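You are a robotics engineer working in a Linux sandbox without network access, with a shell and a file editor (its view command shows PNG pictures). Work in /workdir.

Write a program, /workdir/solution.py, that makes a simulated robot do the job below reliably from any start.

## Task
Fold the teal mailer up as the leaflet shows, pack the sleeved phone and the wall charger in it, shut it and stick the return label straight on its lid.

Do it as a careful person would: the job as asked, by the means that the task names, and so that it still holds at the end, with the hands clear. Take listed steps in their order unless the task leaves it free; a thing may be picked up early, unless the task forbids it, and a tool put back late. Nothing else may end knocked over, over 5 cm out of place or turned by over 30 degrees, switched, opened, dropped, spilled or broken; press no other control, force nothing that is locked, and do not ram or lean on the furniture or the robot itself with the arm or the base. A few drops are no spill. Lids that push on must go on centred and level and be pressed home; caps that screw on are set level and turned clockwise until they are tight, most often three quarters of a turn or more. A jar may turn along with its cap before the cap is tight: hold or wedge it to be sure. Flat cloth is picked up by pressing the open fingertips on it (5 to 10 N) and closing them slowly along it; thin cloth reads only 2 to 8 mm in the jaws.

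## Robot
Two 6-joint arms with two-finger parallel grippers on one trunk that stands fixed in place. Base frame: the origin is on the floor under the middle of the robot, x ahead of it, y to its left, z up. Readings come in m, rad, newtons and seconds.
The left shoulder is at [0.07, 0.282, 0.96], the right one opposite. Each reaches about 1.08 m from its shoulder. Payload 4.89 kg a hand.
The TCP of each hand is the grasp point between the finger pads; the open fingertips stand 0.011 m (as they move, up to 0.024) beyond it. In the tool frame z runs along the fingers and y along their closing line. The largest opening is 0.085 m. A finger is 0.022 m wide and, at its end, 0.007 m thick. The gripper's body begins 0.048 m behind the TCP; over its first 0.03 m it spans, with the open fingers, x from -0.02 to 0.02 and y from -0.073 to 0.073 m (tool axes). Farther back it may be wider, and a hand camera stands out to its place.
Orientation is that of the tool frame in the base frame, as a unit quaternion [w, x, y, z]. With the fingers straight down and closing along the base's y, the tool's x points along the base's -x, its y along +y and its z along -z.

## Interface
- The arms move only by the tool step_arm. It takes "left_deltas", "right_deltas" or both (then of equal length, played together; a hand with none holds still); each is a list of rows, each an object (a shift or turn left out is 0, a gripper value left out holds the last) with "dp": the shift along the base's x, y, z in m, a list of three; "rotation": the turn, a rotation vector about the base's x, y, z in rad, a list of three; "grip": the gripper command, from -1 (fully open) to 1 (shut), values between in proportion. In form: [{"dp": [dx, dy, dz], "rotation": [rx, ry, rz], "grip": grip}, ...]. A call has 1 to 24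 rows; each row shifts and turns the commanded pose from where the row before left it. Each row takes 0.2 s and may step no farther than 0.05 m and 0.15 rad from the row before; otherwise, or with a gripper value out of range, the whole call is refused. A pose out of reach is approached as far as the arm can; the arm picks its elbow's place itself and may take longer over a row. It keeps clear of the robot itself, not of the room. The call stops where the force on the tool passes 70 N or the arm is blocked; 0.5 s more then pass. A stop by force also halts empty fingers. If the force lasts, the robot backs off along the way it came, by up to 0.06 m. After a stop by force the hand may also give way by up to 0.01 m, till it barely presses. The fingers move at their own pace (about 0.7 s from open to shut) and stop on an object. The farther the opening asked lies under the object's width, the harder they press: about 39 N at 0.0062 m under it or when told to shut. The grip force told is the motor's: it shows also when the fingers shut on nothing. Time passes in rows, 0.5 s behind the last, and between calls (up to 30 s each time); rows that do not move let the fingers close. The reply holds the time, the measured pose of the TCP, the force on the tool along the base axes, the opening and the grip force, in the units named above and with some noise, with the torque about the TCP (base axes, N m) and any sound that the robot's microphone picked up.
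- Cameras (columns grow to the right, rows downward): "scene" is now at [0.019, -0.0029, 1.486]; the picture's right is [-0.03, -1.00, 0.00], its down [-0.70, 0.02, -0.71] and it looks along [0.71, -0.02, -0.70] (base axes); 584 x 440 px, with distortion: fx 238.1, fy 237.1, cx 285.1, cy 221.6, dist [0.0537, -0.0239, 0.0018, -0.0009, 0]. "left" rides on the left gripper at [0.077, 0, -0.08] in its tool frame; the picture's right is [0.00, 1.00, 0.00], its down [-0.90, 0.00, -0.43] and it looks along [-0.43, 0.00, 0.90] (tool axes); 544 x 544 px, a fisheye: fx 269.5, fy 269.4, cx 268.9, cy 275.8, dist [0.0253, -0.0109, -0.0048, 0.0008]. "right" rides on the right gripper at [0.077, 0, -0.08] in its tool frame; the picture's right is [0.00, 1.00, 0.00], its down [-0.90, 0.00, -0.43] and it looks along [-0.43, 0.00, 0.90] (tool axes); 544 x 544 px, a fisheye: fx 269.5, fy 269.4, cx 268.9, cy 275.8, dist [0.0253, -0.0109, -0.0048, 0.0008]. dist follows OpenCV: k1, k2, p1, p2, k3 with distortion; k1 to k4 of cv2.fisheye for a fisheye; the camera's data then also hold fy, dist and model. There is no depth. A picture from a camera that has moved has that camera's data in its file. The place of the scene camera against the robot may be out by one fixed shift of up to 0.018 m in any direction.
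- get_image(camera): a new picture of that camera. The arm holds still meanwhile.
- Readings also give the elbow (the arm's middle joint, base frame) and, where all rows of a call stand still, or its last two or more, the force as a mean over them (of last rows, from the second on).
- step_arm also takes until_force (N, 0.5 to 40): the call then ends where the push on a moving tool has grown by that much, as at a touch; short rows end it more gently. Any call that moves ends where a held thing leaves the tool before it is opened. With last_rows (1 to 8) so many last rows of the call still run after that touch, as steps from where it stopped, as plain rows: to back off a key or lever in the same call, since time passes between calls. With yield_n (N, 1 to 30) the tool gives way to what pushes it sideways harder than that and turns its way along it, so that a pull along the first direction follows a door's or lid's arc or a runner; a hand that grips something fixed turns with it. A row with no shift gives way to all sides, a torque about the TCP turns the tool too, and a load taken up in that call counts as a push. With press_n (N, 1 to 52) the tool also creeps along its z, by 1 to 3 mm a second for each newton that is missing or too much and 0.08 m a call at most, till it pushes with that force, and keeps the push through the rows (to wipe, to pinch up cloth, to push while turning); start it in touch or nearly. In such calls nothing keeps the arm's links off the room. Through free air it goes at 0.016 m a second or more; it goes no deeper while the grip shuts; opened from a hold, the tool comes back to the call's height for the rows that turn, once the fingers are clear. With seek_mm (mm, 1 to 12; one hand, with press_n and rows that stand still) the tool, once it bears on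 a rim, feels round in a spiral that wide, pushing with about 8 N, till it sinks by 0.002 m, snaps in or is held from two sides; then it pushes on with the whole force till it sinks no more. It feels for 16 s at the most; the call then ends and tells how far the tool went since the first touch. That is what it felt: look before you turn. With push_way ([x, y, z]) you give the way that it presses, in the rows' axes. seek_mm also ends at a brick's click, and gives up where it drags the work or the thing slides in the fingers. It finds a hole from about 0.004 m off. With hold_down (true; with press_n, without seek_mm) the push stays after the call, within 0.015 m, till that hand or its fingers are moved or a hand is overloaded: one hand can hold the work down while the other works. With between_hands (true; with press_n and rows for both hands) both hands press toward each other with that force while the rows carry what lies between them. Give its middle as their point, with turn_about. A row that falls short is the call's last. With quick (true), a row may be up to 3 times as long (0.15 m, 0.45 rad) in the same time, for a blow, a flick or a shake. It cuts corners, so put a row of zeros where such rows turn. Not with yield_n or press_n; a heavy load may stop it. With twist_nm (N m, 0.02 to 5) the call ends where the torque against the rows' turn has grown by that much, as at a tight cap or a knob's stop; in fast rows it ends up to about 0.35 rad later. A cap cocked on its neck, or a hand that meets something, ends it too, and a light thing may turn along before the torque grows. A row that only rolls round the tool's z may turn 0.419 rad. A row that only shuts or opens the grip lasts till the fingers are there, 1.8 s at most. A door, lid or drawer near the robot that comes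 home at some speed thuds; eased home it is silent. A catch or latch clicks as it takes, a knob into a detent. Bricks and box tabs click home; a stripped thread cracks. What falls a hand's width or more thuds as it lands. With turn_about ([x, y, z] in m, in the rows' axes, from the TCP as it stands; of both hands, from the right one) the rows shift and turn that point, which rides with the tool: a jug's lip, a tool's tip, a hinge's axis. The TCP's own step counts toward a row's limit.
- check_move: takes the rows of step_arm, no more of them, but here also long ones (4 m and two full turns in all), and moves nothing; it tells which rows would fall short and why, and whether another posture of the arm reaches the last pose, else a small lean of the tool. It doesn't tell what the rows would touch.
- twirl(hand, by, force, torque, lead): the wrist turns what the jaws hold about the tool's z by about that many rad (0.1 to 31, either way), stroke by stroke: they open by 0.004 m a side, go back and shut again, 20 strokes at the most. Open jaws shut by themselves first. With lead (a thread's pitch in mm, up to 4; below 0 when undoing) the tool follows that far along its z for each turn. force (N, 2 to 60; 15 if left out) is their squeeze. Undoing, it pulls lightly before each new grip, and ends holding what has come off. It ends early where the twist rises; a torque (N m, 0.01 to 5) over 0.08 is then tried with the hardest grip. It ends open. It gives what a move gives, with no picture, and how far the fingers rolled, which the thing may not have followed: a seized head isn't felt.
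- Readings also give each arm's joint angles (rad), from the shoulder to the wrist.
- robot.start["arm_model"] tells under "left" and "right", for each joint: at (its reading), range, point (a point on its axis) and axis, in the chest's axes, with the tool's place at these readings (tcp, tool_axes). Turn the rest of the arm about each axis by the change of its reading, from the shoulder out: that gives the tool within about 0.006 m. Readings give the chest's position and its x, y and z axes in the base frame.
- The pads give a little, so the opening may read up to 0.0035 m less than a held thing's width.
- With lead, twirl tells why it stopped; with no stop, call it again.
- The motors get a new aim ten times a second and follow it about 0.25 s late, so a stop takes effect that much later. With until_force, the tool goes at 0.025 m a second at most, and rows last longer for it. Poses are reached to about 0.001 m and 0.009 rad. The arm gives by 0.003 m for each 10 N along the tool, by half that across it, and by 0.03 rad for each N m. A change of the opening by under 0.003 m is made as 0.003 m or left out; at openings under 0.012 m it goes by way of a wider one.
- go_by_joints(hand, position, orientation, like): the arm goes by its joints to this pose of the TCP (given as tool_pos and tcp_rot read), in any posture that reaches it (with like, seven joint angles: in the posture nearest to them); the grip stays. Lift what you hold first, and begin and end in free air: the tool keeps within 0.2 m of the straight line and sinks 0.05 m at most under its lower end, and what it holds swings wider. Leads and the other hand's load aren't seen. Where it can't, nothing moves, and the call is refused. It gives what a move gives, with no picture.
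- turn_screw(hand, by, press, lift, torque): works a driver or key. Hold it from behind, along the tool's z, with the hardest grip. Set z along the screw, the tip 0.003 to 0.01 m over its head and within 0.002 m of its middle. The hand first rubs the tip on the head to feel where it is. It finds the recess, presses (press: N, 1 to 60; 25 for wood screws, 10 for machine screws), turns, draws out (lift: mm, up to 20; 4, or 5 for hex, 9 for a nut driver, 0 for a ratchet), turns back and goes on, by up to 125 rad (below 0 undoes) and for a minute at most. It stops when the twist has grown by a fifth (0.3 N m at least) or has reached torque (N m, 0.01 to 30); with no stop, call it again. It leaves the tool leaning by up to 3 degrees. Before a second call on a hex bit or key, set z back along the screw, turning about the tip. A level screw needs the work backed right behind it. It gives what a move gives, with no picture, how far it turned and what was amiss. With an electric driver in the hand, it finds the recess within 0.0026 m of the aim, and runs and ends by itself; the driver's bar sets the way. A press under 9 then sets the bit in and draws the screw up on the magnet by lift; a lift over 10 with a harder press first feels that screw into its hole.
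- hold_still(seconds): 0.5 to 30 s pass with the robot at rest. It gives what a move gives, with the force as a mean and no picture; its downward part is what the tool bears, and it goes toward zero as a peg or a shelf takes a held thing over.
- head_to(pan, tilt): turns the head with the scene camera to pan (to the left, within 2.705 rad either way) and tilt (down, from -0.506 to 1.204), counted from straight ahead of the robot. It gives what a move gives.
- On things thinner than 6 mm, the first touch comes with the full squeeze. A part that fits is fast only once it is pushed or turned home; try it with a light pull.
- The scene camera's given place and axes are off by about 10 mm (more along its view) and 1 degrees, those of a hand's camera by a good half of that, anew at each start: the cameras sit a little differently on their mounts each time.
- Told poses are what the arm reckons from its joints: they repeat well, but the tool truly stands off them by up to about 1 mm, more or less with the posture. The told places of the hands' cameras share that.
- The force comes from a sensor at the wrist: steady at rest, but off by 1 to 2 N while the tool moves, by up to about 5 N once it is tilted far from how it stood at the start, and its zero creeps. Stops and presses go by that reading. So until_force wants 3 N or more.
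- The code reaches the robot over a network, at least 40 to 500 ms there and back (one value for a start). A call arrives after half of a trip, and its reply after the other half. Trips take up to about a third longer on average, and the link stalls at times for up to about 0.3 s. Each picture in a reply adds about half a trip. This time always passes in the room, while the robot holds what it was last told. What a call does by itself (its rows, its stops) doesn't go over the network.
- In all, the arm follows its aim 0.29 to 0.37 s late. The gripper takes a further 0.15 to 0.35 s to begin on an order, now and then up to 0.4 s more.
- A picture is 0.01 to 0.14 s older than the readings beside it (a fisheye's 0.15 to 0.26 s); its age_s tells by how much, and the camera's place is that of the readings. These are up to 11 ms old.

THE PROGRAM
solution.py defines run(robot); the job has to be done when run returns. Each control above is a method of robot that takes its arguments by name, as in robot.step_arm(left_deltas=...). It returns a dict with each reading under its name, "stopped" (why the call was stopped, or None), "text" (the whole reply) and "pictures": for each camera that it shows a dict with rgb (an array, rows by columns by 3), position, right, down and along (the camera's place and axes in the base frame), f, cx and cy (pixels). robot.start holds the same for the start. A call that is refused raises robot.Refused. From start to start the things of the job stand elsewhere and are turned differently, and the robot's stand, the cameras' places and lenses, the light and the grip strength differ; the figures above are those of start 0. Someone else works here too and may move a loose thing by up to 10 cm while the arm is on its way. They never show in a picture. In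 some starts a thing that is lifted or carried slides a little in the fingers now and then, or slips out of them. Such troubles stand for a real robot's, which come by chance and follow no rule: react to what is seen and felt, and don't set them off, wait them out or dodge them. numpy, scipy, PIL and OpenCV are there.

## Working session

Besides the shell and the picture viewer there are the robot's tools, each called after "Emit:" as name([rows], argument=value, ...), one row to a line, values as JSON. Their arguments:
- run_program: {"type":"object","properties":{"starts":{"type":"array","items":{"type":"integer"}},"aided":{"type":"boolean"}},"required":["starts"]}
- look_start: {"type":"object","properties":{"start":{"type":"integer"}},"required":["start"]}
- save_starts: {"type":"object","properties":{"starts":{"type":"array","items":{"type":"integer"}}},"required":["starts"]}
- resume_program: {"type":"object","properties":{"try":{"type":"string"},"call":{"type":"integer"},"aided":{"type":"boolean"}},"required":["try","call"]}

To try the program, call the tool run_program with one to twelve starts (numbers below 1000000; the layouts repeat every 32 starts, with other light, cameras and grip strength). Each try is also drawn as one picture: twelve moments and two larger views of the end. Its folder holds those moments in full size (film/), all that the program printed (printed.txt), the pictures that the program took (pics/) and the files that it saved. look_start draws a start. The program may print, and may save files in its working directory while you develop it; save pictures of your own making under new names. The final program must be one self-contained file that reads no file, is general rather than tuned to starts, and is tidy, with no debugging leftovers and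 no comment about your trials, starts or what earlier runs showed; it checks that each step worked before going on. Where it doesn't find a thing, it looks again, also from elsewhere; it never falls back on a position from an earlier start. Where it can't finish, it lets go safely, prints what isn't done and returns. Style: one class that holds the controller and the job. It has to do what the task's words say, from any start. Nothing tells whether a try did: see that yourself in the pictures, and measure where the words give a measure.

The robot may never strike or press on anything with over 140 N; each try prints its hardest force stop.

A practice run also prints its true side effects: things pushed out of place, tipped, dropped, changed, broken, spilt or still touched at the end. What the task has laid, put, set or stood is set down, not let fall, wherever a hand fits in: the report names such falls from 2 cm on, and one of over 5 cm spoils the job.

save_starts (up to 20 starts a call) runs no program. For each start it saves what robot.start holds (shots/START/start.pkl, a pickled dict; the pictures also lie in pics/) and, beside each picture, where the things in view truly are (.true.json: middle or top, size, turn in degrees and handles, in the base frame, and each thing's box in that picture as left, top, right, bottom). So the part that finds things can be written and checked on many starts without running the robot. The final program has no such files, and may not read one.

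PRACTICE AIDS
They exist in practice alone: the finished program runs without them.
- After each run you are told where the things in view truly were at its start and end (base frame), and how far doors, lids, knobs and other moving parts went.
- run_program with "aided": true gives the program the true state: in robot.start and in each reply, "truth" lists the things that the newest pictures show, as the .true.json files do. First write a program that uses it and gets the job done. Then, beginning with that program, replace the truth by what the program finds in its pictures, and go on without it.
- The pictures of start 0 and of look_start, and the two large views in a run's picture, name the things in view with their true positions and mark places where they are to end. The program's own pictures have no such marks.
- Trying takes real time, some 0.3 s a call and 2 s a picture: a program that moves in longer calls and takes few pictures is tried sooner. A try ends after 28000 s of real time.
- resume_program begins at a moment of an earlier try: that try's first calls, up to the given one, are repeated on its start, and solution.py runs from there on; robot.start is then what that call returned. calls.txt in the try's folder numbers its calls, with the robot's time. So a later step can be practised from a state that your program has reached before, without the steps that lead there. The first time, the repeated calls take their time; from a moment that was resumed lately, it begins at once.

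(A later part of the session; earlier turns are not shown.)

```bash
cd /workdir && cat dev/lsim.py dev/lt.py dev/t1.py dev/t3.py dev/mont.py dev/cam.py dev/build.py; nproc; free -g
```

```text
"""A local stand-in for the simulated robot: floating compliant grippers, the blank with plastic creases."""
import numpy as np, mujoco, pickle, copy, cv2, sys, os
sys.path.insert(0,'/workdir/dev')
from scipy.spatial.transform import Rotation as Rot
from geo import PANELS
from kin import ik
import cam as camlib
from layouts import layout
H=('left','right'); ZT=0.74; ROOT=0.13
LONG={'F':'front wall','B':'back wall','Lid':'lid','Tuck':'tuck flap'}
for s_,S_ in (('left','l'),('right','r')):
    for a_,b_ in (('front ear','FE'),('back ear','BE'),('outer wall','O'),('wall top','T'),('inner wall','I'),('lid wing','W')): LONG[S_+b_]=s_+' '+a_
CLEN=dict(F=169,B=169,Lid=154,Tuck=142,FE=53,BE=53,O=105,T=105,I=98,W=90)
def fm(a): return ' '.join('%.5f'%x for x in np.ravel(a))
def build(L):
    meshes=[]
    def mesh(n,V): meshes.append(f'<mesh name="{n}" vertex="{fm(np.array(V)/1000)}"/>'); return n
    def prism(n,poly,z0,z1): return mesh(n,[(x,y,z) for x,y in poly for z in(z0,z1)])
    def panel(n,org):
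        p=PANELS[n]; o=np.array(p.get('pt',(0,0)),float); out=''
        poly=np.array(p['poly'],float)
        g=f'<geom name="c_{n}" class="card" type="mesh" mesh="{prism("m"+n,poly-o,-1.5,1.5)}"/>'
        if n=='base' or n[-1] in 'OT' or n in('F','B','Lid'):
            c=(poly.min(0)+poly.max(0))/2-o; h=(poly.max(0)-poly.min(0))/2
            g=f'<geom name="c_{n}" class="card" type="box" pos="{fm([*c/1000,0])}" size="{fm([*h/1000,.0015])}"/>'
        kids=''.join(panel(k,o) for k,q in PANELS.items() if q['parent']==n)
        if n=='base': return f'<body name="base" pos="{fm([*L["box"][:2],ZT+.0015])}" euler="0 0 {L["box"][2]}"><freejoint/>{g}{kids}</body>'
        rng='-10 100' if n[-1] in 'TI' else '-100 178'
        return f'<body name="{n}" pos="{fm([*(o-org)/1000,0])}"><joint name="j{n}" axis="{p["ax"][0]} {p["ax"][1]} 0" stiffness="1" damping="0.002" armature="2e-5" range="{rng}"/>{g}{kids}</body>'
    def hand(h):
        out=f'<body name="{h}" gravcomp="1"><inertial pos="0 0 0" mass="1" diaginertia="0.004 0.004 0.004"/>'
        for i,a in enumerate(('1 0 0','0 1 0','0 0 1')): out+=f'<joint name="{h}s{i}" type="slide" axis="{a}" stiffness="2200" damping="250"/>'
        out+=f'<joint name="{h}b" type="ball" stiffness="33" damping="3"/><body name="{h}tcp" pos="0 0 {ROOT}" gravcomp="1">'
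        out+=f'<geom name="{h}_palm" class="g" type="box" pos="0 0 -.063" size=".019 .025 .015"/><geom name="{h}_body" class="g" type="cylinder" pos="0 0 -.112" size=".0385 .034"/><geom name="{h}_wrist" class="g" type="cylinder" pos="0 0 -.22" size=".042 .075"/>'
        out+=f'<geom name="{h}_cam" class="g" type="box" pos=".079 0 -.086" size=".014 .018 .014" group="1"/><geom name="{h}_bracket" class="g" type="box" pos=".055 0 -.11" size=".025 .012 .012" group="1"/>'
        for k,e in(('a',0),('b',180)):
            J=np.array([0,50.2,-33.5])
            fol=mesh(h+k+'fol',np.array([(s*x,y,z) for s in(1,-1) for x,y,z in((11.1,47,6),(11.1,51,5),(11.5,56.5,-6),(13.5,73.2,-40),(13.5,68,-45),(13.5,46,-37),(12,46,-26))])-J)
            out+=f'''<body euler="0 0 {e}" gravcomp="1"><body pos="0 .0132 -.0775" gravcomp="1"><joint name="{h}{k}1" class="f" range="0 45.6"/><geom name="{h}_link{k}" class="g" type="box" pos="0 .0185 .022" euler="-40.06 0 0" size=".0195 .005 .033"/>
            <body pos="0 .037 .044" gravcomp="1"><joint name="{h}{k}2" class="f"/><geom name="{h}_pad{k}" class="g" type="box" pos="0 -.00445 .025" size=".0105 .00325 .018" friction="0.9"/><geom name="{h}_fol{k}" class="g" type="mesh" mesh="{fol}"/></body></body>
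            <body pos="0 .0306 -.0835" gravcomp="1"><joint name="{h}{k}3" class="f"/><geom name="{h}_outer{k}" class="g" type="capsule" fromto="0 .0315 -.0038 0 .0376 .0435" size=".007"/><geom name="{h}_drv{k}" class="g" type="capsule" fromto="0 0 0 0 .0315 -.0038" size=".008"/></body></body>'''
        return out+'</body></body>'
    eq=''.join(f'<joint joint1="{h}{a}" joint2="{h}a1" polycoef="0 {c} 0 0 0" solref="0.003 1" solimp=".99 .999 .001"/>' for h in H for a,c in(('a2',-1),('a3',1),('b1',1),('b2',-1),('b3',1)))
    ex,ey=L['edge']
    def item(n,size,m,c): return f'<body name="{n}" pos="{fm([*L[n][:2],ZT+size[2]/2])}" euler="0 0 {L[n][2]}"><freejoint/><geom name="{n}" type="box" size="{fm(np.array(size)/2)}" mass="{m}" rgba="{c} 1" contype="8" conaffinity="15"/></body>'
    bodies=panel('base',None)+hand('left').replace('class="g"','class="g" contype="2" conaffinity="13"')+hand('right').replace('class="g"','class="g" contype="4" conaffinity="11"')
    return f'''<mujoco><option timestep="0.001" integrator="implicitfast" cone="elliptic" impratio="10"><flag multiccd="enable"/></option>
    <default><geom solref="0.004 1" solimp=".95 .99 .001" friction="0.45" contype="1" conaffinity="15"/>
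    <default class="card"><geom density="170" rgba=".2 .55 .55 1" friction="0.35"/></default><default class="g"><geom mass="0.02" rgba=".15 .15 .16 1" friction="0.35"/></default>
    <default class="f"><joint axis="1 0 0" armature="0.002" damping="0.05"/></default></default>
    <asset>{"".join(meshes)}</asset><worldbody><geom name="table" type="box" pos="{fm([ex+.3,ey+.8,ZT-.015])}" size=".3 .8 .015" rgba=".85 .68 .4 1"/>
    <geom name="floor" type="box" pos="0 0 -.1" size="4 4 .1" rgba=".45 .45 .52 1"/>
    <geom name="leaflet" type="box" pos="{fm([ex+.4875,ey+.355,.88])}" euler="0 20.5 0" size=".002 .2125 .15" rgba=".95 .95 .95 1"/>
    <geom name="block" type="box" pos="{fm([*L['block'][:2],ZT+.026])}" euler="0 0 {L['block'][2]}" size=".02 .033 .026" rgba=".2 .2 .25 1"/>
    {bodies}{item('phone',(.126,.059,.017),.2,'.8 .5 .6')}{item('charger',(.064,.036,.022),.05,'.95 .95 .95')}</worldbody>
    <equality>{eq}</equality><actuator>{"".join(f'<position name="{h}" joint="{h}a1" kp="120" kv="2" forcerange="-4.4 4.4"/>' for h in H)}</actuator></mujoco>'''
def q_of_w(w): return np.radians(40.06)-np.arcsin((w/2-0.0055)/0.0575)
def w_of_q(q): return 2*(0.0055+0.0575*np.sin(np.radians(40.06)-q))
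def segdist(a,b,c,d):
    t=np.linspace(0,1,12)[:,None]; P=a+(b-a)*t; e=d-c; u=np.clip((P-c)@e/(e@e),0,1)[:,None]; return np.linalg.norm(P-c-u*e,axis=1).min()
LIM=np.array([[-2.97,2.97],[-1.66,1.95],[.035,2.86],[-1.15,4.76],[-2.97,2.97],[-3.05,3.05]])
class Refused(Exception): pass
class Robot:
    Refused=Refused
    def __init__(s,k=0,setf=1.0,box=None,camerr=0,seed=0):
        T=layout(k); pad=T.get('orange silicone pad',{'centre':[0.707,0.423]})['centre']
        g=lambda n:[*T[n]['centre'][:2],T[n]['yaw']]
        lb=g('return label'); a=np.radians(lb[2]); blk=[lb[0]-np.sin(a)*.0175,lb[1]+np.cos(a)*.0175,lb[2]]
        s.L=dict(edge=(pad[0]-.077,pad[1]-.8),box=box or g('teal mailer'),phone=g('sleeved phone'),charger=g('wall charger'),block=blk,label=lb)
        s.m=m=mujoco.MjModel.from_xml_string(build(s.L)); s.d=mujoco.MjData(m); s.setf=setf
        s.st=pickle.load(open(f'/workdir/shots/{k}/start.pkl','rb'))
        s.names=[n for n in PANELS if n!='base']; s.jid=np.array([m.joint('j'+n).id for n in s.names]); s.qa=m.jnt_qposadr[s.jid]
        s.len=np.array([CLEN.get(n,CLEN.get(n[1:])) for n in s.names])/169; s.tm=np.zeros(len(s.names)); s.c=s.tm+.54; s.t0=s.tm*0
        s.p={};s.R={};s.w={};s.wa={};s.worst={};s.touch={};s.film=[];s.film_dt=None;s.next_film=0;s.latched={}
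        for h in H:
            q=s.st[h+'_tcp_rot']; s.p[h]=np.array(s.st[h+'_tool_pos']); s.R[h]=Rot.from_quat([*q[1:],q[0]]).as_matrix(); s.w[h]=s.wa[h]=.085
            s.aim(h,s.p[h],s.R[h]); a=m.joint(h+'s0').qposadr[0]; s.d.qpos[a:a+7]=m.qpos_spring[a:a+7]
        rng=np.random.default_rng(seed); s.cerr={h:(rng.normal(size=3)*.003*camerr,rng.normal(size=3)*.005*camerr) for h in H+('scene',)}
        s.pictures=False; s.tick(5); s.start=s.reply(None); s.start['arm_model']=s.st['arm_model']; s.start['pictures']=s.st['pictures']
    def aim(s,h,p,R):
        a=s.m.joint(h+'s0').qposadr[0]; q=Rot.from_matrix(R).as_quat(); s.m.qpos_spring[a:a+7]=[*(p-R[:,2]*ROOT),q[3],*q[:3]]
    def tick(s,n=1):
        m,d=s.m,s.d
        for i in range(n):
            th=np.degrees(d.qpos[s.qa]); rev=np.sign(th)!=np.sign(s.t0+1e-9)
            s.tm=np.maximum(s.tm,np.abs(th)); on=np.abs(th)>s.tm-8; s.c+=on*(.62-s.c)*.02/2.5
            full=s.c*s.setf*np.maximum(np.abs(th)-10,0)*np.sign(th); sb=np.maximum(s.tm-s.c*s.setf*np.maximum(s.tm-10,0),10)
            s.t0=np.where((np.abs(full)>np.abs(s.t0))&(np.abs(th)>=s.tm-8),full,s.t0); s.t0=np.clip(s.t0,th-sb,th+sb)
            m.jnt_stiffness[s.jid]=s.len*np.interp(s.tm,[10,45,130],[.17,.21,.16])/np.radians(sb); m.qpos_spring[s.qa]=np.radians(s.t0)
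            for S in 'lr':
                i3=[s.names.index(S+x) for x in 'OTI']
                if abs(th[i3[0]]-90)<4 and th[i3[1]]+th[i3[2]]>176 and S not in s.latched: s.latched[S]=d.time; s.sound=True
                if S in s.latched: m.jnt_stiffness[s.jid[i3]]=8; m.qpos_spring[s.qa[i3]]=np.pi/2
            for j,h in enumerate(H):
                s.wa[h]+=np.clip(s.w[h]-s.wa[h],-.0024,.0024); d.ctrl[j]=q_of_w(s.wa[h])+(.05 if s.wa[h]<1e-4 else 0)
            mujoco.mj_step(m,d,nstep=20)
            for c in range(d.ncon):
                a,b=sorted((m.geom(d.contact.geom1[c]).name,m.geom(d.contact.geom2[c]).name),key=lambda x:not x.startswith(H)) if int(d.time*50)%3==0 else ('','')
                if a.startswith(H):
                    f=np.zeros(6); mujoco.mj_contactForce(m,d,c,f); k=(a.rstrip('ab') if 'cam' not in a else a,b.rstrip('ab') if b.startswith(H) else b); s.touch[k]=max(s.touch.get(k,0),f[0])
            if s.film_dt and d.time>=s.next_film: s.film.append((d.time,d.qpos.copy())); s.next_film=d.time+s.film_dt
    def pose(s,h): b=s.d.body(h+'tcp'); return b.xpos.copy(),b.xmat.reshape(3,3).copy()
    def force(s,h):
        j=s.m.joint(h+'s0'); a=j.qposadr[0]; v=j.dofadr[0]; return s.d.qfrc_constraint[v:v+3].copy()
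    def check(s):
        caps={}
        for h in H:
            p,R=s.p[h],s.R[h]; q,L,k=ik(h,p,R); q[3]=(q[3]+1.3)%(2*np.pi)-1.3
            def note(n,v): s.worst[n]=max(s.worst.get(n,-9),v)
            note(h+' stretch',L); note(h+' limit',np.max(np.maximum(LIM[:,0]-q,q-LIM[:,1]))); note(h+' sing',abs(np.cos(q[4])))
            note(h+' trunk',.22-min(k['w1'][0],k['w1b'][0],k['w2'][0]))
            caps[h]=[(k['elbow']+k['l']*.127,k['w1'],.045),(k['w1'],k['w1b']-k['l']*.02,.05),(k['w1b'],k['w2'],.05),(k['w2']-R[:,2]*.02,p-R[:,2]*.1,.043)]
            for a,b,r in caps[h]:
                P=a+(b-a)*np.linspace(0,1,8)[:,None]; note(h+' table',-(np.hypot(np.maximum(s.L['edge'][0]-P[:,0],0),np.maximum(P[:,2]-ZT,0))-r).min())
        note('arms',-min(segdist(a,b,c,d)-r-t for a,b,r in caps['left'] for c,d,t in caps['right']))
    def report(s):
        w=s.worst; bad=[f'{k} {v:.2f}' for k,v in w.items() if v>(.985 if 'stretch' in k else .95 if 'sing' in k else -.08 if 'limit' in k else -.015)]
        out=' '.join(f'{a[0]}.{a.split("_")[1]}-{b[2:] if b[:2]=="c_" else b}:{f:.0f}' for (a,b),f in s.touch.items() if f>.05)+(' !! '+', '.join(bad) if bad else ''); s.worst={}; s.touch={}; return out
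    def angles(s): return dict(zip(s.names,np.degrees(s.d.qpos[s.qa])))
    def truth(s):
        out=[]
        for n,b in(('teal mailer','base'),('sleeved phone','phone'),('wall charger','charger')):
            B=s.d.body(b); R=B.xmat.reshape(3,3); out.append(dict(name=n,centre=list(B.xpos),yaw=np.degrees(np.arctan2(R[1,0],R[0,0])),tilt=np.degrees(np.arccos(min(1,R[2,2])))))
        out.append(dict(name='return label',centre=[*s.L['label'][:2],.7925],yaw=s.L['label'][2]))
        out.append(dict(name='orange silicone pad',centre=[s.L['edge'][0]+.077,s.L['edge'][1]+.8,.753],yaw=-90))
        return dict(things=out+[dict(name='teal mailer '+LONG[n],now=a) for n,a in s.angles().items()])
    def reply(s,stopped):
        r=dict(stopped=stopped,text=stopped or '',clock=s.d.time,truth=s.truth())
        if getattr(s,'sound',0): r['text']+='\nsound: a click'; s.sound=False
        for h in H:
            p,R=s.pose(h); q=Rot.from_matrix(R).as_quat(); r[h+'_tool_pos']=p; r[h+'_tcp_rot']=np.array([q[3],*q[:3]]); r[h+'_contact_force']=s.force(h)
            r[h+'_opening']=max(0,w_of_q(s.d.joint(h+'a1').qpos[0])); r[h+'_finger_force']=abs(s.d.actuator(h).force[0])/.113; r[h+'_moment']=np.zeros(3)
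            j=ik(h,p,R)[0]; r[h+'_joint angles']=np.insert(j,2,0)
        return r
    def step_arm(s,left_deltas=None,right_deltas=None,until_force=None,quick=False):
        rows={h:r for h,r in zip(H,(left_deltas,right_deltas)) if r is not None}; n=len(next(iter(rows.values()))); k=3 if quick else 1
        if not 1<=n<=24 or any(len(r)!=n for r in rows.values()): raise Refused('row count')
        for r in rows.values():
            for x in r:
                if np.linalg.norm(x.get('dp',0))>.05*k+1e-9 or np.linalg.norm(x.get('rotation',0))>.15*k+1e-9 or abs(x.get('grip',0))>1: raise Refused('row too long')
        s.tick(5); f0={h:s.force(h) for h in H}; stopped=None
        for i in range(n):
            st={h:(s.p[h].copy(),s.R[h].copy(),np.array(r[i].get('dp',[0,0,0.])),np.array(r[i].get('rotation',[0,0,0.]))) for h,r in rows.items()}; N=10
            for h,r in rows.items():
                if 'grip' in r[i]:
                    s.w[h]=(1-r[i]['grip'])/2*.085
                    if not st[h][2].any() and not st[h][3].any(): N=max(N,int(abs(s.w[h]-s.wa[h])/.0024)+10)
                if until_force: N=max(N,int(np.linalg.norm(st[h][2])/.025/.02))
            for j in range(1,N+1):
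                for h,(p,R,dp,dr) in st.items():
                    s.p[h]=p+dp*j/N; s.R[h]=Rot.from_rotvec(dr*j/N).as_matrix()@R; s.aim(h,s.p[h],s.R[h])
                s.tick()
                for h,(p,R,dp,dr) in st.items():
                    if np.linalg.norm(s.force(h))>70: stopped='the force on the tool passed 70 N'
                    if until_force and dp.any() and -(s.force(h)-f0[h])@dp/np.linalg.norm(dp)>until_force: stopped='touch: the push has grown'
                if stopped: break
            s.check()
            if stopped: break
        s.tick(25); return s.reply(stopped)
    def hold_still(s,seconds): s.tick(int(seconds/.02)+5); return s.reply(None)
    def render(s,pos,dirs,group=None,maxd=5):
        n=len(dirs); gid=np.zeros(n,np.int32); dist=np.zeros(n); nor=np.zeros(3*n)
        mujoco.mj_multiRay(s.m,s.d,np.array(pos,float),np.ascontiguousarray(dirs).ravel(),group,1,-1,gid,dist,nor,n,maxd)
        nor=nor.reshape(-1,3); sh=.62+.3*nor[:,2]-.14*nor[:,0]+.08*nor[:,1]
        return np.where(gid[:,None]<0,.6,s.m.geom_rgba[gid,:3]*(sh[:,None]+.15))*255,gid,dist
    def get_image(s,camera):
        s.tick(10); c=dict(s.st['pictures'][camera])
        if camera!='scene':
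            p,R=s.pose(camera); c.update(position=p+R@[.077,0,-.08],right=R@[0,1,0.],down=R@[-.9024,0,-.431],along=R@[-.431,0,.9024])
        if s.pictures:
            dp,dr=s.cerr[camera]; A=np.column_stack([c['right'],c['down'],c['along']]); A2=A@Rot.from_rotvec(dr).as_matrix()
            t=dict(c,position=c['position']+A@dp,right=A2[:,0],down=A2[:,1],along=A2[:,2]); h,w=c['rgb'].shape[:2]
            uv=np.stack(np.meshgrid(np.arange(w),np.arange(h)),-1).reshape(-1,2); rgb=s.render(t['position'],camlib.ray(t,uv),np.array([1,0,1,1,1,1],np.uint8))[0]
            c['rgb']=cv2.GaussianBlur(np.clip(rgb,0,255).reshape(h,w,3).astype(np.uint8),(0,0),.7)
        return dict(pictures={camera:c},truth=s.truth(),text='')
    def view(s,az=-60,el=35,dist=.75,size=330,at=None,fov=.36):
        B=s.d.body('base'); at=B.xpos+[0,0,.06] if at is None else at; a,e=np.radians([az,el])
        f=np.array([np.cos(a)*np.cos(e),-np.sin(a)*np.cos(e),-np.sin(e)]); r=np.cross(f,[0,0,1]); r/=np.linalg.norm(r); u=np.cross(f,r)
        g=np.linspace(-fov,fov,size); X,Y=np.meshgrid(g,g*.8); D=f+X[...,None]*r+Y[...,None]*u; D=D[np.linspace(0,size-1,int(size*.8)).astype(int)]; D/=np.linalg.norm(D,axis=-1,keepdims=True)
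        rgb,gid,dist=s.render(at-f*dist,D.reshape(-1,3)); rgb=rgb.reshape(*D.shape); gid=gid.reshape(D.shape[:2])
        dark=s.m.geom_rgba[gid,0]<.16; rgb[dark]*=2.4
        ed=(gid!=np.roll(gid,1,0))|(gid!=np.roll(gid,1,1)); rgb[ed]*=.45; return np.clip(rgb,0,255).astype(np.uint8)
    def sheet(s,path,frames=None,n=12,cols=4,views=((-35,30),),**kw):
        fr=frames or [s.film[i] for i in np.linspace(0,len(s.film)-1,min(n,len(s.film))).astype(int)]; keep=s.d.qpos.copy(); ims=[]
        for t,q in fr:
            s.d.qpos[:]=q; mujoco.mj_kinematics(s.m,s.d); mujoco.mj_comPos(s.m,s.d)
            for az,el in views:
                im=s.view(az,el,**kw); cv2.putText(im,str(t) if isinstance(t,str) else '%.1f'%t,(3,14),0,.5,(255,0,0),1); ims.append(im)
        s.d.qpos[:]=keep; mujoco.mj_forward(s.m,s.d); ims+=[ims[0]*0]*(-len(ims)%cols)
        cv2.imwrite(path,np.vstack([np.hstack(ims[i:i+cols]) for i in range(0,len(ims),cols)])[...,::-1])
    def save(s,path):
        pickle.dump(dict({k:getattr(s,k) for k in('tm','c','t0','p','R','w','wa','latched')},qpos=s.d.qpos.copy(),time=s.d.time),open(path,'wb'))
    def load(s,path):
        k=pickle.load(open(path,'rb')); s.d.qpos[:]=k.pop('qpos'); s.d.time=k.pop('time'); s.__dict__.update(k)
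        for h in H: s.aim(h,s.p[h],s.R[h])
        s.tick(3); s.start=dict(s.start,**s.reply(None))
if __name__=='__main__':
    import time
    r=Robot(0); t=time.time()
    r.step_arm(right_deltas=[dict(dp=[.015,.015,-.025],grip=1)]*10); print(time.time()-t,r.d.time,r.reply(None)['right_opening'],r.report())
    r.sheet('/workdir/v/a.png',[(0,r.d.qpos.copy())],views=((-35,30),(0,20),(60,40),(0,89)),size=450); print(time.time()-t)
import sys,glob; sys.path.insert(0,'/workdir/dev')
from lsim import *
def code(): return ''.join(open(f).read() for f in sorted(glob.glob('/workdir/src/*.py')))
def make(k=0,y=None,state=None,over=37,**kw):
    ns={}; exec(compile(code(),'sol','exec'),ns)
    box=None
    if y is not None:
        pad=layout(k)['orange silicone pad']['centre']; box=[pad[0]-.077+over/1000,y,-90]
    r=Robot(k,box=box,**kw)
    if state: r.load('/workdir/v/%s.pkl'%state)
    j=ns['Dev'](r); j.true_frame()
    for h in H: j.aim[h]=ns['Way'](r.p[h]*1000+r.R[h][:,2]*ns['overhang'](r.w[h]*1000),r.R[h],r.w[h]*1000)
    return r,j,ns
from lt import *
k=int(sys.argv[1]); y=float(sys.argv[2])
r,j,ns=make(k,y=y,over=16)
j.fold_walls()
r.save('/workdir/v/s2_%d.pkl'%k)
r.sheet('/workdir/v/a%d.png'%k,j.frames[-16:],cols=4,views=((-15,25),),size=400)
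from lt import *
import os
if not os.path.exists('/workdir/v/s3.pkl'):
    r,j,ns=make(0,y=-0.15,over=16,setf=0.95)
    def stop(h): r.save('/workdir/v/s3.pkl'); raise SystemExit
    j.draw_walls_upright=stop; j.fold_walls()
r,j,ns=make(0,y=-0.15,over=16,state='s3',setf=0.95)
j.draw_walls_upright('left'); j.lock_side_wall('right')
r.sheet('/workdir/v/a.png',j.frames[:6],cols=4,views=((-15,25),(-80,10)),size=400)
import sys
from PIL import Image, ImageDraw
out=sys.argv[1]; cols=int(sys.argv[2]); sz=int(sys.argv[3]); fs=sys.argv[4:]
rows=(len(fs)+cols-1)//cols
im=Image.new('RGB',(cols*sz,rows*sz))
for i,f in enumerate(fs):
    a=Image.open(f).convert('RGB')
    if 'left' in f.split('/')[-1] or 'right' in f.split('/')[-1]: a=a.rotate(180)
    a=a.resize((sz,int(sz*a.size[1]/a.size[0])),Image.LANCZOS); ImageDraw.Draw(a).text((3,3),f.split('/')[-1],fill=(255,255,0))
    im.paste(a,((i%cols)*sz,(i//cols)*sz))
im.save(out)
import numpy as np, json, cv2
from PIL import Image
def load(path):
    c=json.load(open(path[:-4]+'.json')); c['rgb']=np.array(Image.open(path).convert('RGB'))
    for k in('position','right','down','along','dist'): c[k]=np.array(c[k],float)
    return c
def project(c,P):
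    d=np.asarray(P,float)-c['position']
    x=d@c['right'];y=d@c['down'];z=d@c['along']; k=c['dist']
    if c['model']=='fisheye':
        r=np.hypot(x,y)+1e-12; t=np.arctan2(r,z); t2=t*t
        s=t*(1+t2*(k[0]+t2*(k[1]+t2*(k[2]+t2*k[3]))))/r
        u,v=x*s,y*s
        u=np.where(t>1.3,1e3,u)
    else:
        z=np.maximum(z,1e-3);x=x/z;y=y/z;r2=x*x+y*y;s=1+r2*(k[0]+r2*(k[1]+r2*k[4]))
        u=x*s+2*k[2]*x*y+k[3]*(r2+2*x*x); v=y*s+k[2]*(r2+2*y*y)+2*k[3]*x*y
        u=np.where(r2>3,1e3,u)
    return np.stack([c['f']*u+c['cx'],c['fy']*v+c['cy']],-1)
def ray(c,uv):
    uv=np.asarray(uv,float); u=(uv[...,0]-c['cx'])/c['f']; v=(uv[...,1]-c['cy'])/c['fy']; k=c['dist']
    if c['model']=='fisheye':
        rd=np.hypot(u,v)+1e-12; t=rd.copy()
        for i in range(10):
            t2=t*t; t=rd/(1+t2*(k[0]+t2*(k[1]+t2*(k[2]+t2*k[3]))))
        x,y,z=u/rd*np.sin(t),v/rd*np.sin(t),np.cos(t)
    else:
        x,y=u.copy(),v.copy()
        for i in range(10):
            r2=x*x+y*y;s=1+r2*(k[0]+r2*(k[1]+r2*k[4]))
            x,y=(u-2*k[2]*x*y-k[3]*(r2+2*x*x))/s,(v-k[2]*(r2+2*y*y)-2*k[3]*x*y)/s
        z=np.ones_like(x)
    d=x[...,None]*c['right']+y[...,None]*c['down']+z[...,None]*c['along']
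    return d/np.linalg.norm(d,axis=-1,keepdims=True)
def onplane(c,uv,z):
    d=ray(c,uv); return c['position']+d*((z-c['position'][2])/d[...,2])[...,None]
def rect(c,o,ex,ey,xr,yr,res):
    xs=np.arange(xr[0],xr[1],res); ys=np.arange(yr[1],yr[0],-res)
    X,Y=np.meshgrid(xs,ys); P=np.array(o)+X[...,None]*np.array(ex)+Y[...,None]*np.array(ey)
    uv=project(c,P).astype(np.float32)
    return cv2.remap(c['rgb'],uv[...,0],uv[...,1],cv2.INTER_CUBIC)
def tri(obs):
    A=np.zeros((3,3));b=np.zeros(3)
    for c,uv in obs:
        d=ray(c,np.array(uv,float));M=np.eye(3)-np.outer(d,d);A+=M;b+=M@c['position']
    return np.linalg.solve(A,b)
"""build.py: solution.py = src/* + the run() body read from stdin (dev runs)"""
import sys,glob
body=sys.stdin.read()
code=''.join(open(f).read() for f in sorted(glob.glob('/workdir/src/*.py')))
open('/workdir/solution.py','w').write(code+'\n\n'+body)
compile(code+'\n\n'+body,'s','exec')
2
               total        used        free      shared  buff/cache   available
Mem:               3           0           3           0           0           3
Swap:              0           0           0
```

```bash
cd /workdir && cat runs/027_start0/printed.txt; ls runs/027_start0 runs/027_start0/pics runs/027_start0/film; cat runs/027_start0/calls.txt | cut -c1-150
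```

```text
goal [ 646. -150.  -90.] pose [ 759. -109. -109.]
  4.9 #3 pressed {'left': array([-100.,   10.]), 'right': array([100.,  70.])} [ 646. -150.  -90.]:  box(0 0 y0 t0) l(-100 9 5)F(1 -3 9)w0 r(100 71 5)F(-1 1 8)w0
 11.5 #5 slid:  box(63 -88 y16 t0) l(-23 -117 5)F(2 2 9)w0 r(147 5 6)F(2 4 9)w0
goal [ 646. -150.  -90.] pose [ 654. -140.  -93.]
 16.4 #9 pressed {'left': array([-100.,   10.]), 'right': array([100.,  70.])} [ 646. -150.  -90.]:  box(0 0 y0 t0) l(-100 10 5)F(-0 -4 9)w0 r(100 71 5)F(-1 -1 12)w0
 17.7 #10 slid:  box(9 -7 y2 t0) l(-90 -2 6)F(-2 3 10)w0 r(108 68 5)F(-5 2 9)w0
goal [ 646. -150.  -90.] pose [ 645. -150.  -91.]
 25.1 #14 tipped:  box(0 -1 y0 t17) l(-20 -86 -14)F(0 -1 1)w0 r(165 163 22)F(0 -0 0)w0
 26.4 #15 under: F=-1 box(0 -2 y0 t17) l(-20 -86 -15)F(1 -1 1)w0 r(104 164 21)F(0 0 1)w0
 29.6 #16 held: B=12 rW=18 Lid=5 box(0 -1 y0 t0) l(25 5 12)F(-2 0 29)w0 r(104 163 21)F(0 -0 0)w0
 38.1 #18 over: B=132 rW=22 Lid=6 box(0 -1 y0 t0) l(25 5 12)F(-2 0 29)w0 r(104 -27 82)F(-0 3 3)w0
 41.4 #19 back wall: B=72 rW=10 Lid=1 box(0 -1 y0 t0) l(25 5 12)F(-2 0 30)w0 r(170 117 95)F(-0 1 1)w0
 45.4 #21 held: B=71 box(0 -1 y0 t0) l(-35 -127 -25)F(1 -1 0)w0 r(22 25 5)F(1 -5 24)w0
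 53.1 #23 over: rFE=-2 F=136 lFE=-2 box(-0 1 y-1 t0) l(-35 -20 34)F(-1 -5 4)w0 r(22 26 5)F(1 -0 23)w0
 54.9 #24 front wall: rFE=-1 F=77 lFE=-1 box(-0 1 y-1 t0) l(-60 -110 70)F(1 -1 -0)w0 r(22 26 5)F(1 -0 23)w0
 64.1 #27 over: B=64 lBE=154 box(0 0 y0 t0) l(-56 36 25)F(1 -1 2)w0 r(21 25 5)F(0 -0 23)w0
 71.9 #29 over: F=69 lBE=85 lFE=158 box(-0 1 y0 t0) l(-56 -36 25)F(0 0 2)w0 r(21 25 5)F(0 -1 23)w0
 73.7 #30 ears: lFE=89 box(-0 1 y0 t0) l(-151 -20 50)F(2 -1 1)w0 r(21 25 5)F(1 -0 23)w0
 89.4 #35 over: rBE=154 box(-0 1 y0 t0) l(-20 4 6)F(-2 -5 20)w0 r(56 36 24)F(1 -0 1)w0
 97.1 #37 over: rFE=159 rBE=85 F=68 box(-0 1 y0 t0) l(-20 4 6)F(-2 -4 20)w0 r(56 -36 25)F(-0 1 1)w0
 98.8 #38 ears: rFE=90 box(-0 1 y0 t0) l(-20 4 6)F(-2 -4 20)w0 r(151 -19 50)F(-1 0 0)w0
101.3 #40 ready:  box(0 0 y0 t0) l(-20 4 6)F(-2 -3 20)w0 r(235 -44 -24)F(-0 1 0)w0
106.0 #43 up: rI=6 rT=7 rO=84 rBE=86 box(-0 1 y1 t0) l(-20 4 7)F(-2 -3 20)w0 r(99 -7 104)F(0 1 1)w0
111.4 #44 over: rFE=118 rI=56 rT=51 rO=99 rBE=113 B=65 box(-0 1 y1 t0) l(-20 4 7)F(0 0 18)w0 r(44 -8 54)F(-12 -9 39)w0
113.9 #45 raised: rFE=90 rI=28 rT=29 rO=54 rBE=85 box(-0 1 y1 t0) l(-20 4 7)F(-2 -3 20)w0 r(190 -20 130)F(-1 1 0)w0
116.4 #49 straddle:  box(0 0 y0 t0) l(-20 4 7)F(-0 -2 20)w0 r(103 -3 70)F(-0 1 1)w85
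118.1 #50 raised: rFE=92 rT=28 rO=91 rBE=92 box(0 0 y0 t0) l(-20 4 7)F(-1 -3 20)w0 r(68 -3 81)F(2 0 -1)w85
121.8 #53 half: rFE=102 rI=73 rT=51 rO=93 rBE=100 box(0 0 y0 t0) l(-20 4 7)F(-1 -2 20)w0 r(67 -3 40)F(-0 0 3)w44
124.2 #56 down: rFE=89 rI=109 rT=45 rO=89 rBE=89 F=67 box(0 0 y0 t0) l(-20 4 7)F(0 -1 19)w0 r(78 -2 32)F(-8 -3 27)w24
126.5 #59 shut: rI=112 rT=42 box(0 0 y0 t0) l(-20 4 7)F(2 -0 19)w0 r(79 -3 32)F(-20 -1 28)w24
131.2 #63 locked: rFE=86 rI=63 rT=29 rO=55 rBE=85 F=68 box(1 0 y0 t0) l(-19 3 7)F(1 -1 20)w0 r(86 -32 125)F(-0 0 0)w30
140.8 #68 ready: rO=52 box(0 0 y0 t0) l(-236 -52 -23)F(2 -1 1)w0 r(20 5 6)F(-0 -6 28)w0
146.5 #71 up: lO=84 lT=6 lI=6 lBE=86 box(0 0 y0 t0) l(-99 -8 104)F(0 -1 1)w0 r(20 5 6)F(-0 -5 28)w0
151.9 #72 over: F=67 B=66 lO=99 lT=58 lI=46 lFE=118 box(0 0 y0 t0) l(-44 -9 55)F(10 -7 33)w0 r(20 5 6)F(-1 -3 26)w0
154.5 #73 raised: lO=54 lT=30 lI=22 lFE=89 box(0 0 y0 t0) l(-190 -20 130)F(2 -1 1)w0 r(20 5 6)F(-0 -5 28)w0
157.1 #77 straddle:  box(0 0 y0 t0) l(-103 -3 70)F(2 -1 1)w85 r(20 5 6)F(-1 -5 28)w0
158.9 #78 raised: lO=91 lFE=92 box(0 0 y0 t0) l(-68 -3 80)F(-1 0 -0)w85 r(20 5 6)F(-1 -5 27)w0
161.7 #81 half: F=66 B=65 lO=94 lT=48 lI=75 lFE=103 box(0 0 y0 t0) l(-67 -2 43)F(1 0 6)w43 r(20 5 6)F(-1 -4 27)w0
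164.1 #84 down: lO=89 lT=44 lI=110 lFE=89 box(0 0 y0 t0) l(-78 -2 33)F(4 0 22)w24 r(20 5 6)F(-0 -4 26)w0
166.4 #87 shut: lT=42 lI=112 box(0 0 y0 t0) l(-79 -2 33)F(18 2 21)w24 r(20 5 6)F(-1 -3 27)w0
170.3 #91 locked: lO=55 lT=31 lI=63 lFE=86 box(-0 1 y0 t0) l(-87 -32 126)F(1 0 -1)w30 r(20 5 6)F(-0 -5 28)w0
174.8 #95 end: lBE=85 box(0 0 y0 t0) l(-171 -10 170)F(2 -0 0)w0 r(170 -10 170)F(-1 1 1)w0
runs/027_start0:
calls.txt
film
film.png
pics
printed.txt
solution.py

runs/027_start0/film:
00_0s.png
01_13s.png
02_25s.png
03_41s.png
04_61s.png
05_78s.png
06_95s.png
07_114s.png
08_130s.png
09_146s.png
10_164s.png
11_175s.png

runs/027_start0/pics:
000_left.json
000_left.png
000_right.json
000_right.png
000_scene.json
000_scene.png
001_scene.json
001_scene.png
008_scene.json
008_scene.png
014_scene.json
014_scene.png
025_scene.json
025_scene.png
031_scene.json
031_scene.png
041_scene.json
041_scene.png
050_scene.json
050_scene.png
054_right.json
054_right.png
055_left.json
055_left.png
059_scene.json
059_scene.png
061_right.json
061_right.png
062_left.json
062_left.png
066_right.json
066_right.png
067_left.json
067_left.png
069_right.json
069_right.png
070_left.json
070_left.png
072_right.json
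072_right.png
073_left.json
073_left.png
077_right.json
077_right.png
078_left.json
078_left.png
080_scene.json
080_scene.png
082_scene.json
082_scene.png
086_right.json
086_right.png
087_left.json
087_left.png
091_scene.json
091_scene.png
093_right.json
093_right.png
094_left.json
094_left.png
097_right.json
097_right.png
098_left.json
098_left.png
101_right.json
101_right.png
102_left.json
102_left.png
104_right.json
104_right.png
105_left.json
105_left.png
108_right.json
108_right.png
109_left.json
109_left.png
112_right.json
112_right.png
113_left.json
113_left.png
114_scene.json
114_scene.png
1 0.1 s get_image
2 3.1 s step_arm
3 4.9 s step_arm
4 10.5 s step_arm
5 11.5 s step_arm
6 13.3 s step_arm
7 13.4 s get_image
8 14.7 s step_arm
9 16.4 s step_arm
10 17.7 s step_arm
11 19.5 s step_arm
12 19.5 s get_image
13 23.5 s step_arm
14 25.1 s step_arm
15 26.4 s step_arm
16 29.6 s step_arm
17 35.2 s step_arm
18 38.1 s step_arm
19 41.4 s step_arm
20 41.5 s get_image
21 45.4 s step_arm
22 51.0 s step_arm
23 53.1 s step_arm
24 54.9 s step_arm
25 55.0 s get_image
26 60.5 s step_arm
27 64.1 s step_arm
28 69.8 s step_arm
29 71.9 s step_arm
30 73.7 s step_arm
31 77.8 s step_arm
32 77.9 s get_image
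33 80.7 s step_arm
34 86.2 s step_arm
35 89.4 s step_arm
36 94.9 s step_arm
37 97.1 s step_arm
38 98.8 s step_arm
39 98.9 s get_image
40 101.3 s step_arm
41 106.0 s step_arm
42 106.1 s get_image
43 106.2 s get_image
44 111.4 s step_arm
45 113.9 s step_arm
46 114.0 s get_image
47 116.4 s step_arm
48 116.4 s get_image
49 116.5 s get_image
50 118.1 s step_arm
51 121.8 s step_arm
52 121.9 s get_image
53 122.0 s get_image
54 124.2 s step_arm
55 124.2 s get_image
56 124.3 s get_image
57 126.5 s step_arm
58 126.6 s get_image
59 126.7 s get_image
60 129.8 s step_arm
61 131.2 s step_arm
62 131.2 s get_image
63 131.3 s get_image
64 133.9 s step_arm
65 134.0 s get_image
66 136.8 s step_arm
67 136.8 s get_image
68 140.8 s step_arm
69 146.5 s step_arm
70 146.6 s get_image
71 146.7 s get_image
72 151.9 s step_arm
73 154.5 s step_arm
74 154.6 s get_image
75 157.1 s step_arm
76 157.2 s get_image
77 157.3 s get_image
78 158.9 s step_arm
79 161.7 s step_arm
80 161.7 s get_image
81 161.9 s get_image
82 164.1 s step_arm
83 164.1 s get_image
84 164.2 s get_image
85 166.4 s step_arm
86 166.5 s get_image
87 166.6 s get_image
88 168.8 s step_arm
89 170.3 s step_arm
90 170.4 s get_image
91 170.5 s get_image
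92 174.8 s step_arm
93 174.9 s get_image
94 175.0 s get_image
95 175.1 s get_image
```

```bash
cd /workdir && python3 dev/mont.py v/a.png 3 544 runs/027_start0/pics/062_left.png runs/027_start0/pics/061_right.png runs/027_start0/pics/067_left.png runs/027_start0/pics/073_left.png runs/027_start0/pics/072_right.png runs/027_start0/pics/112_right.png
```

```text
(no output)
```

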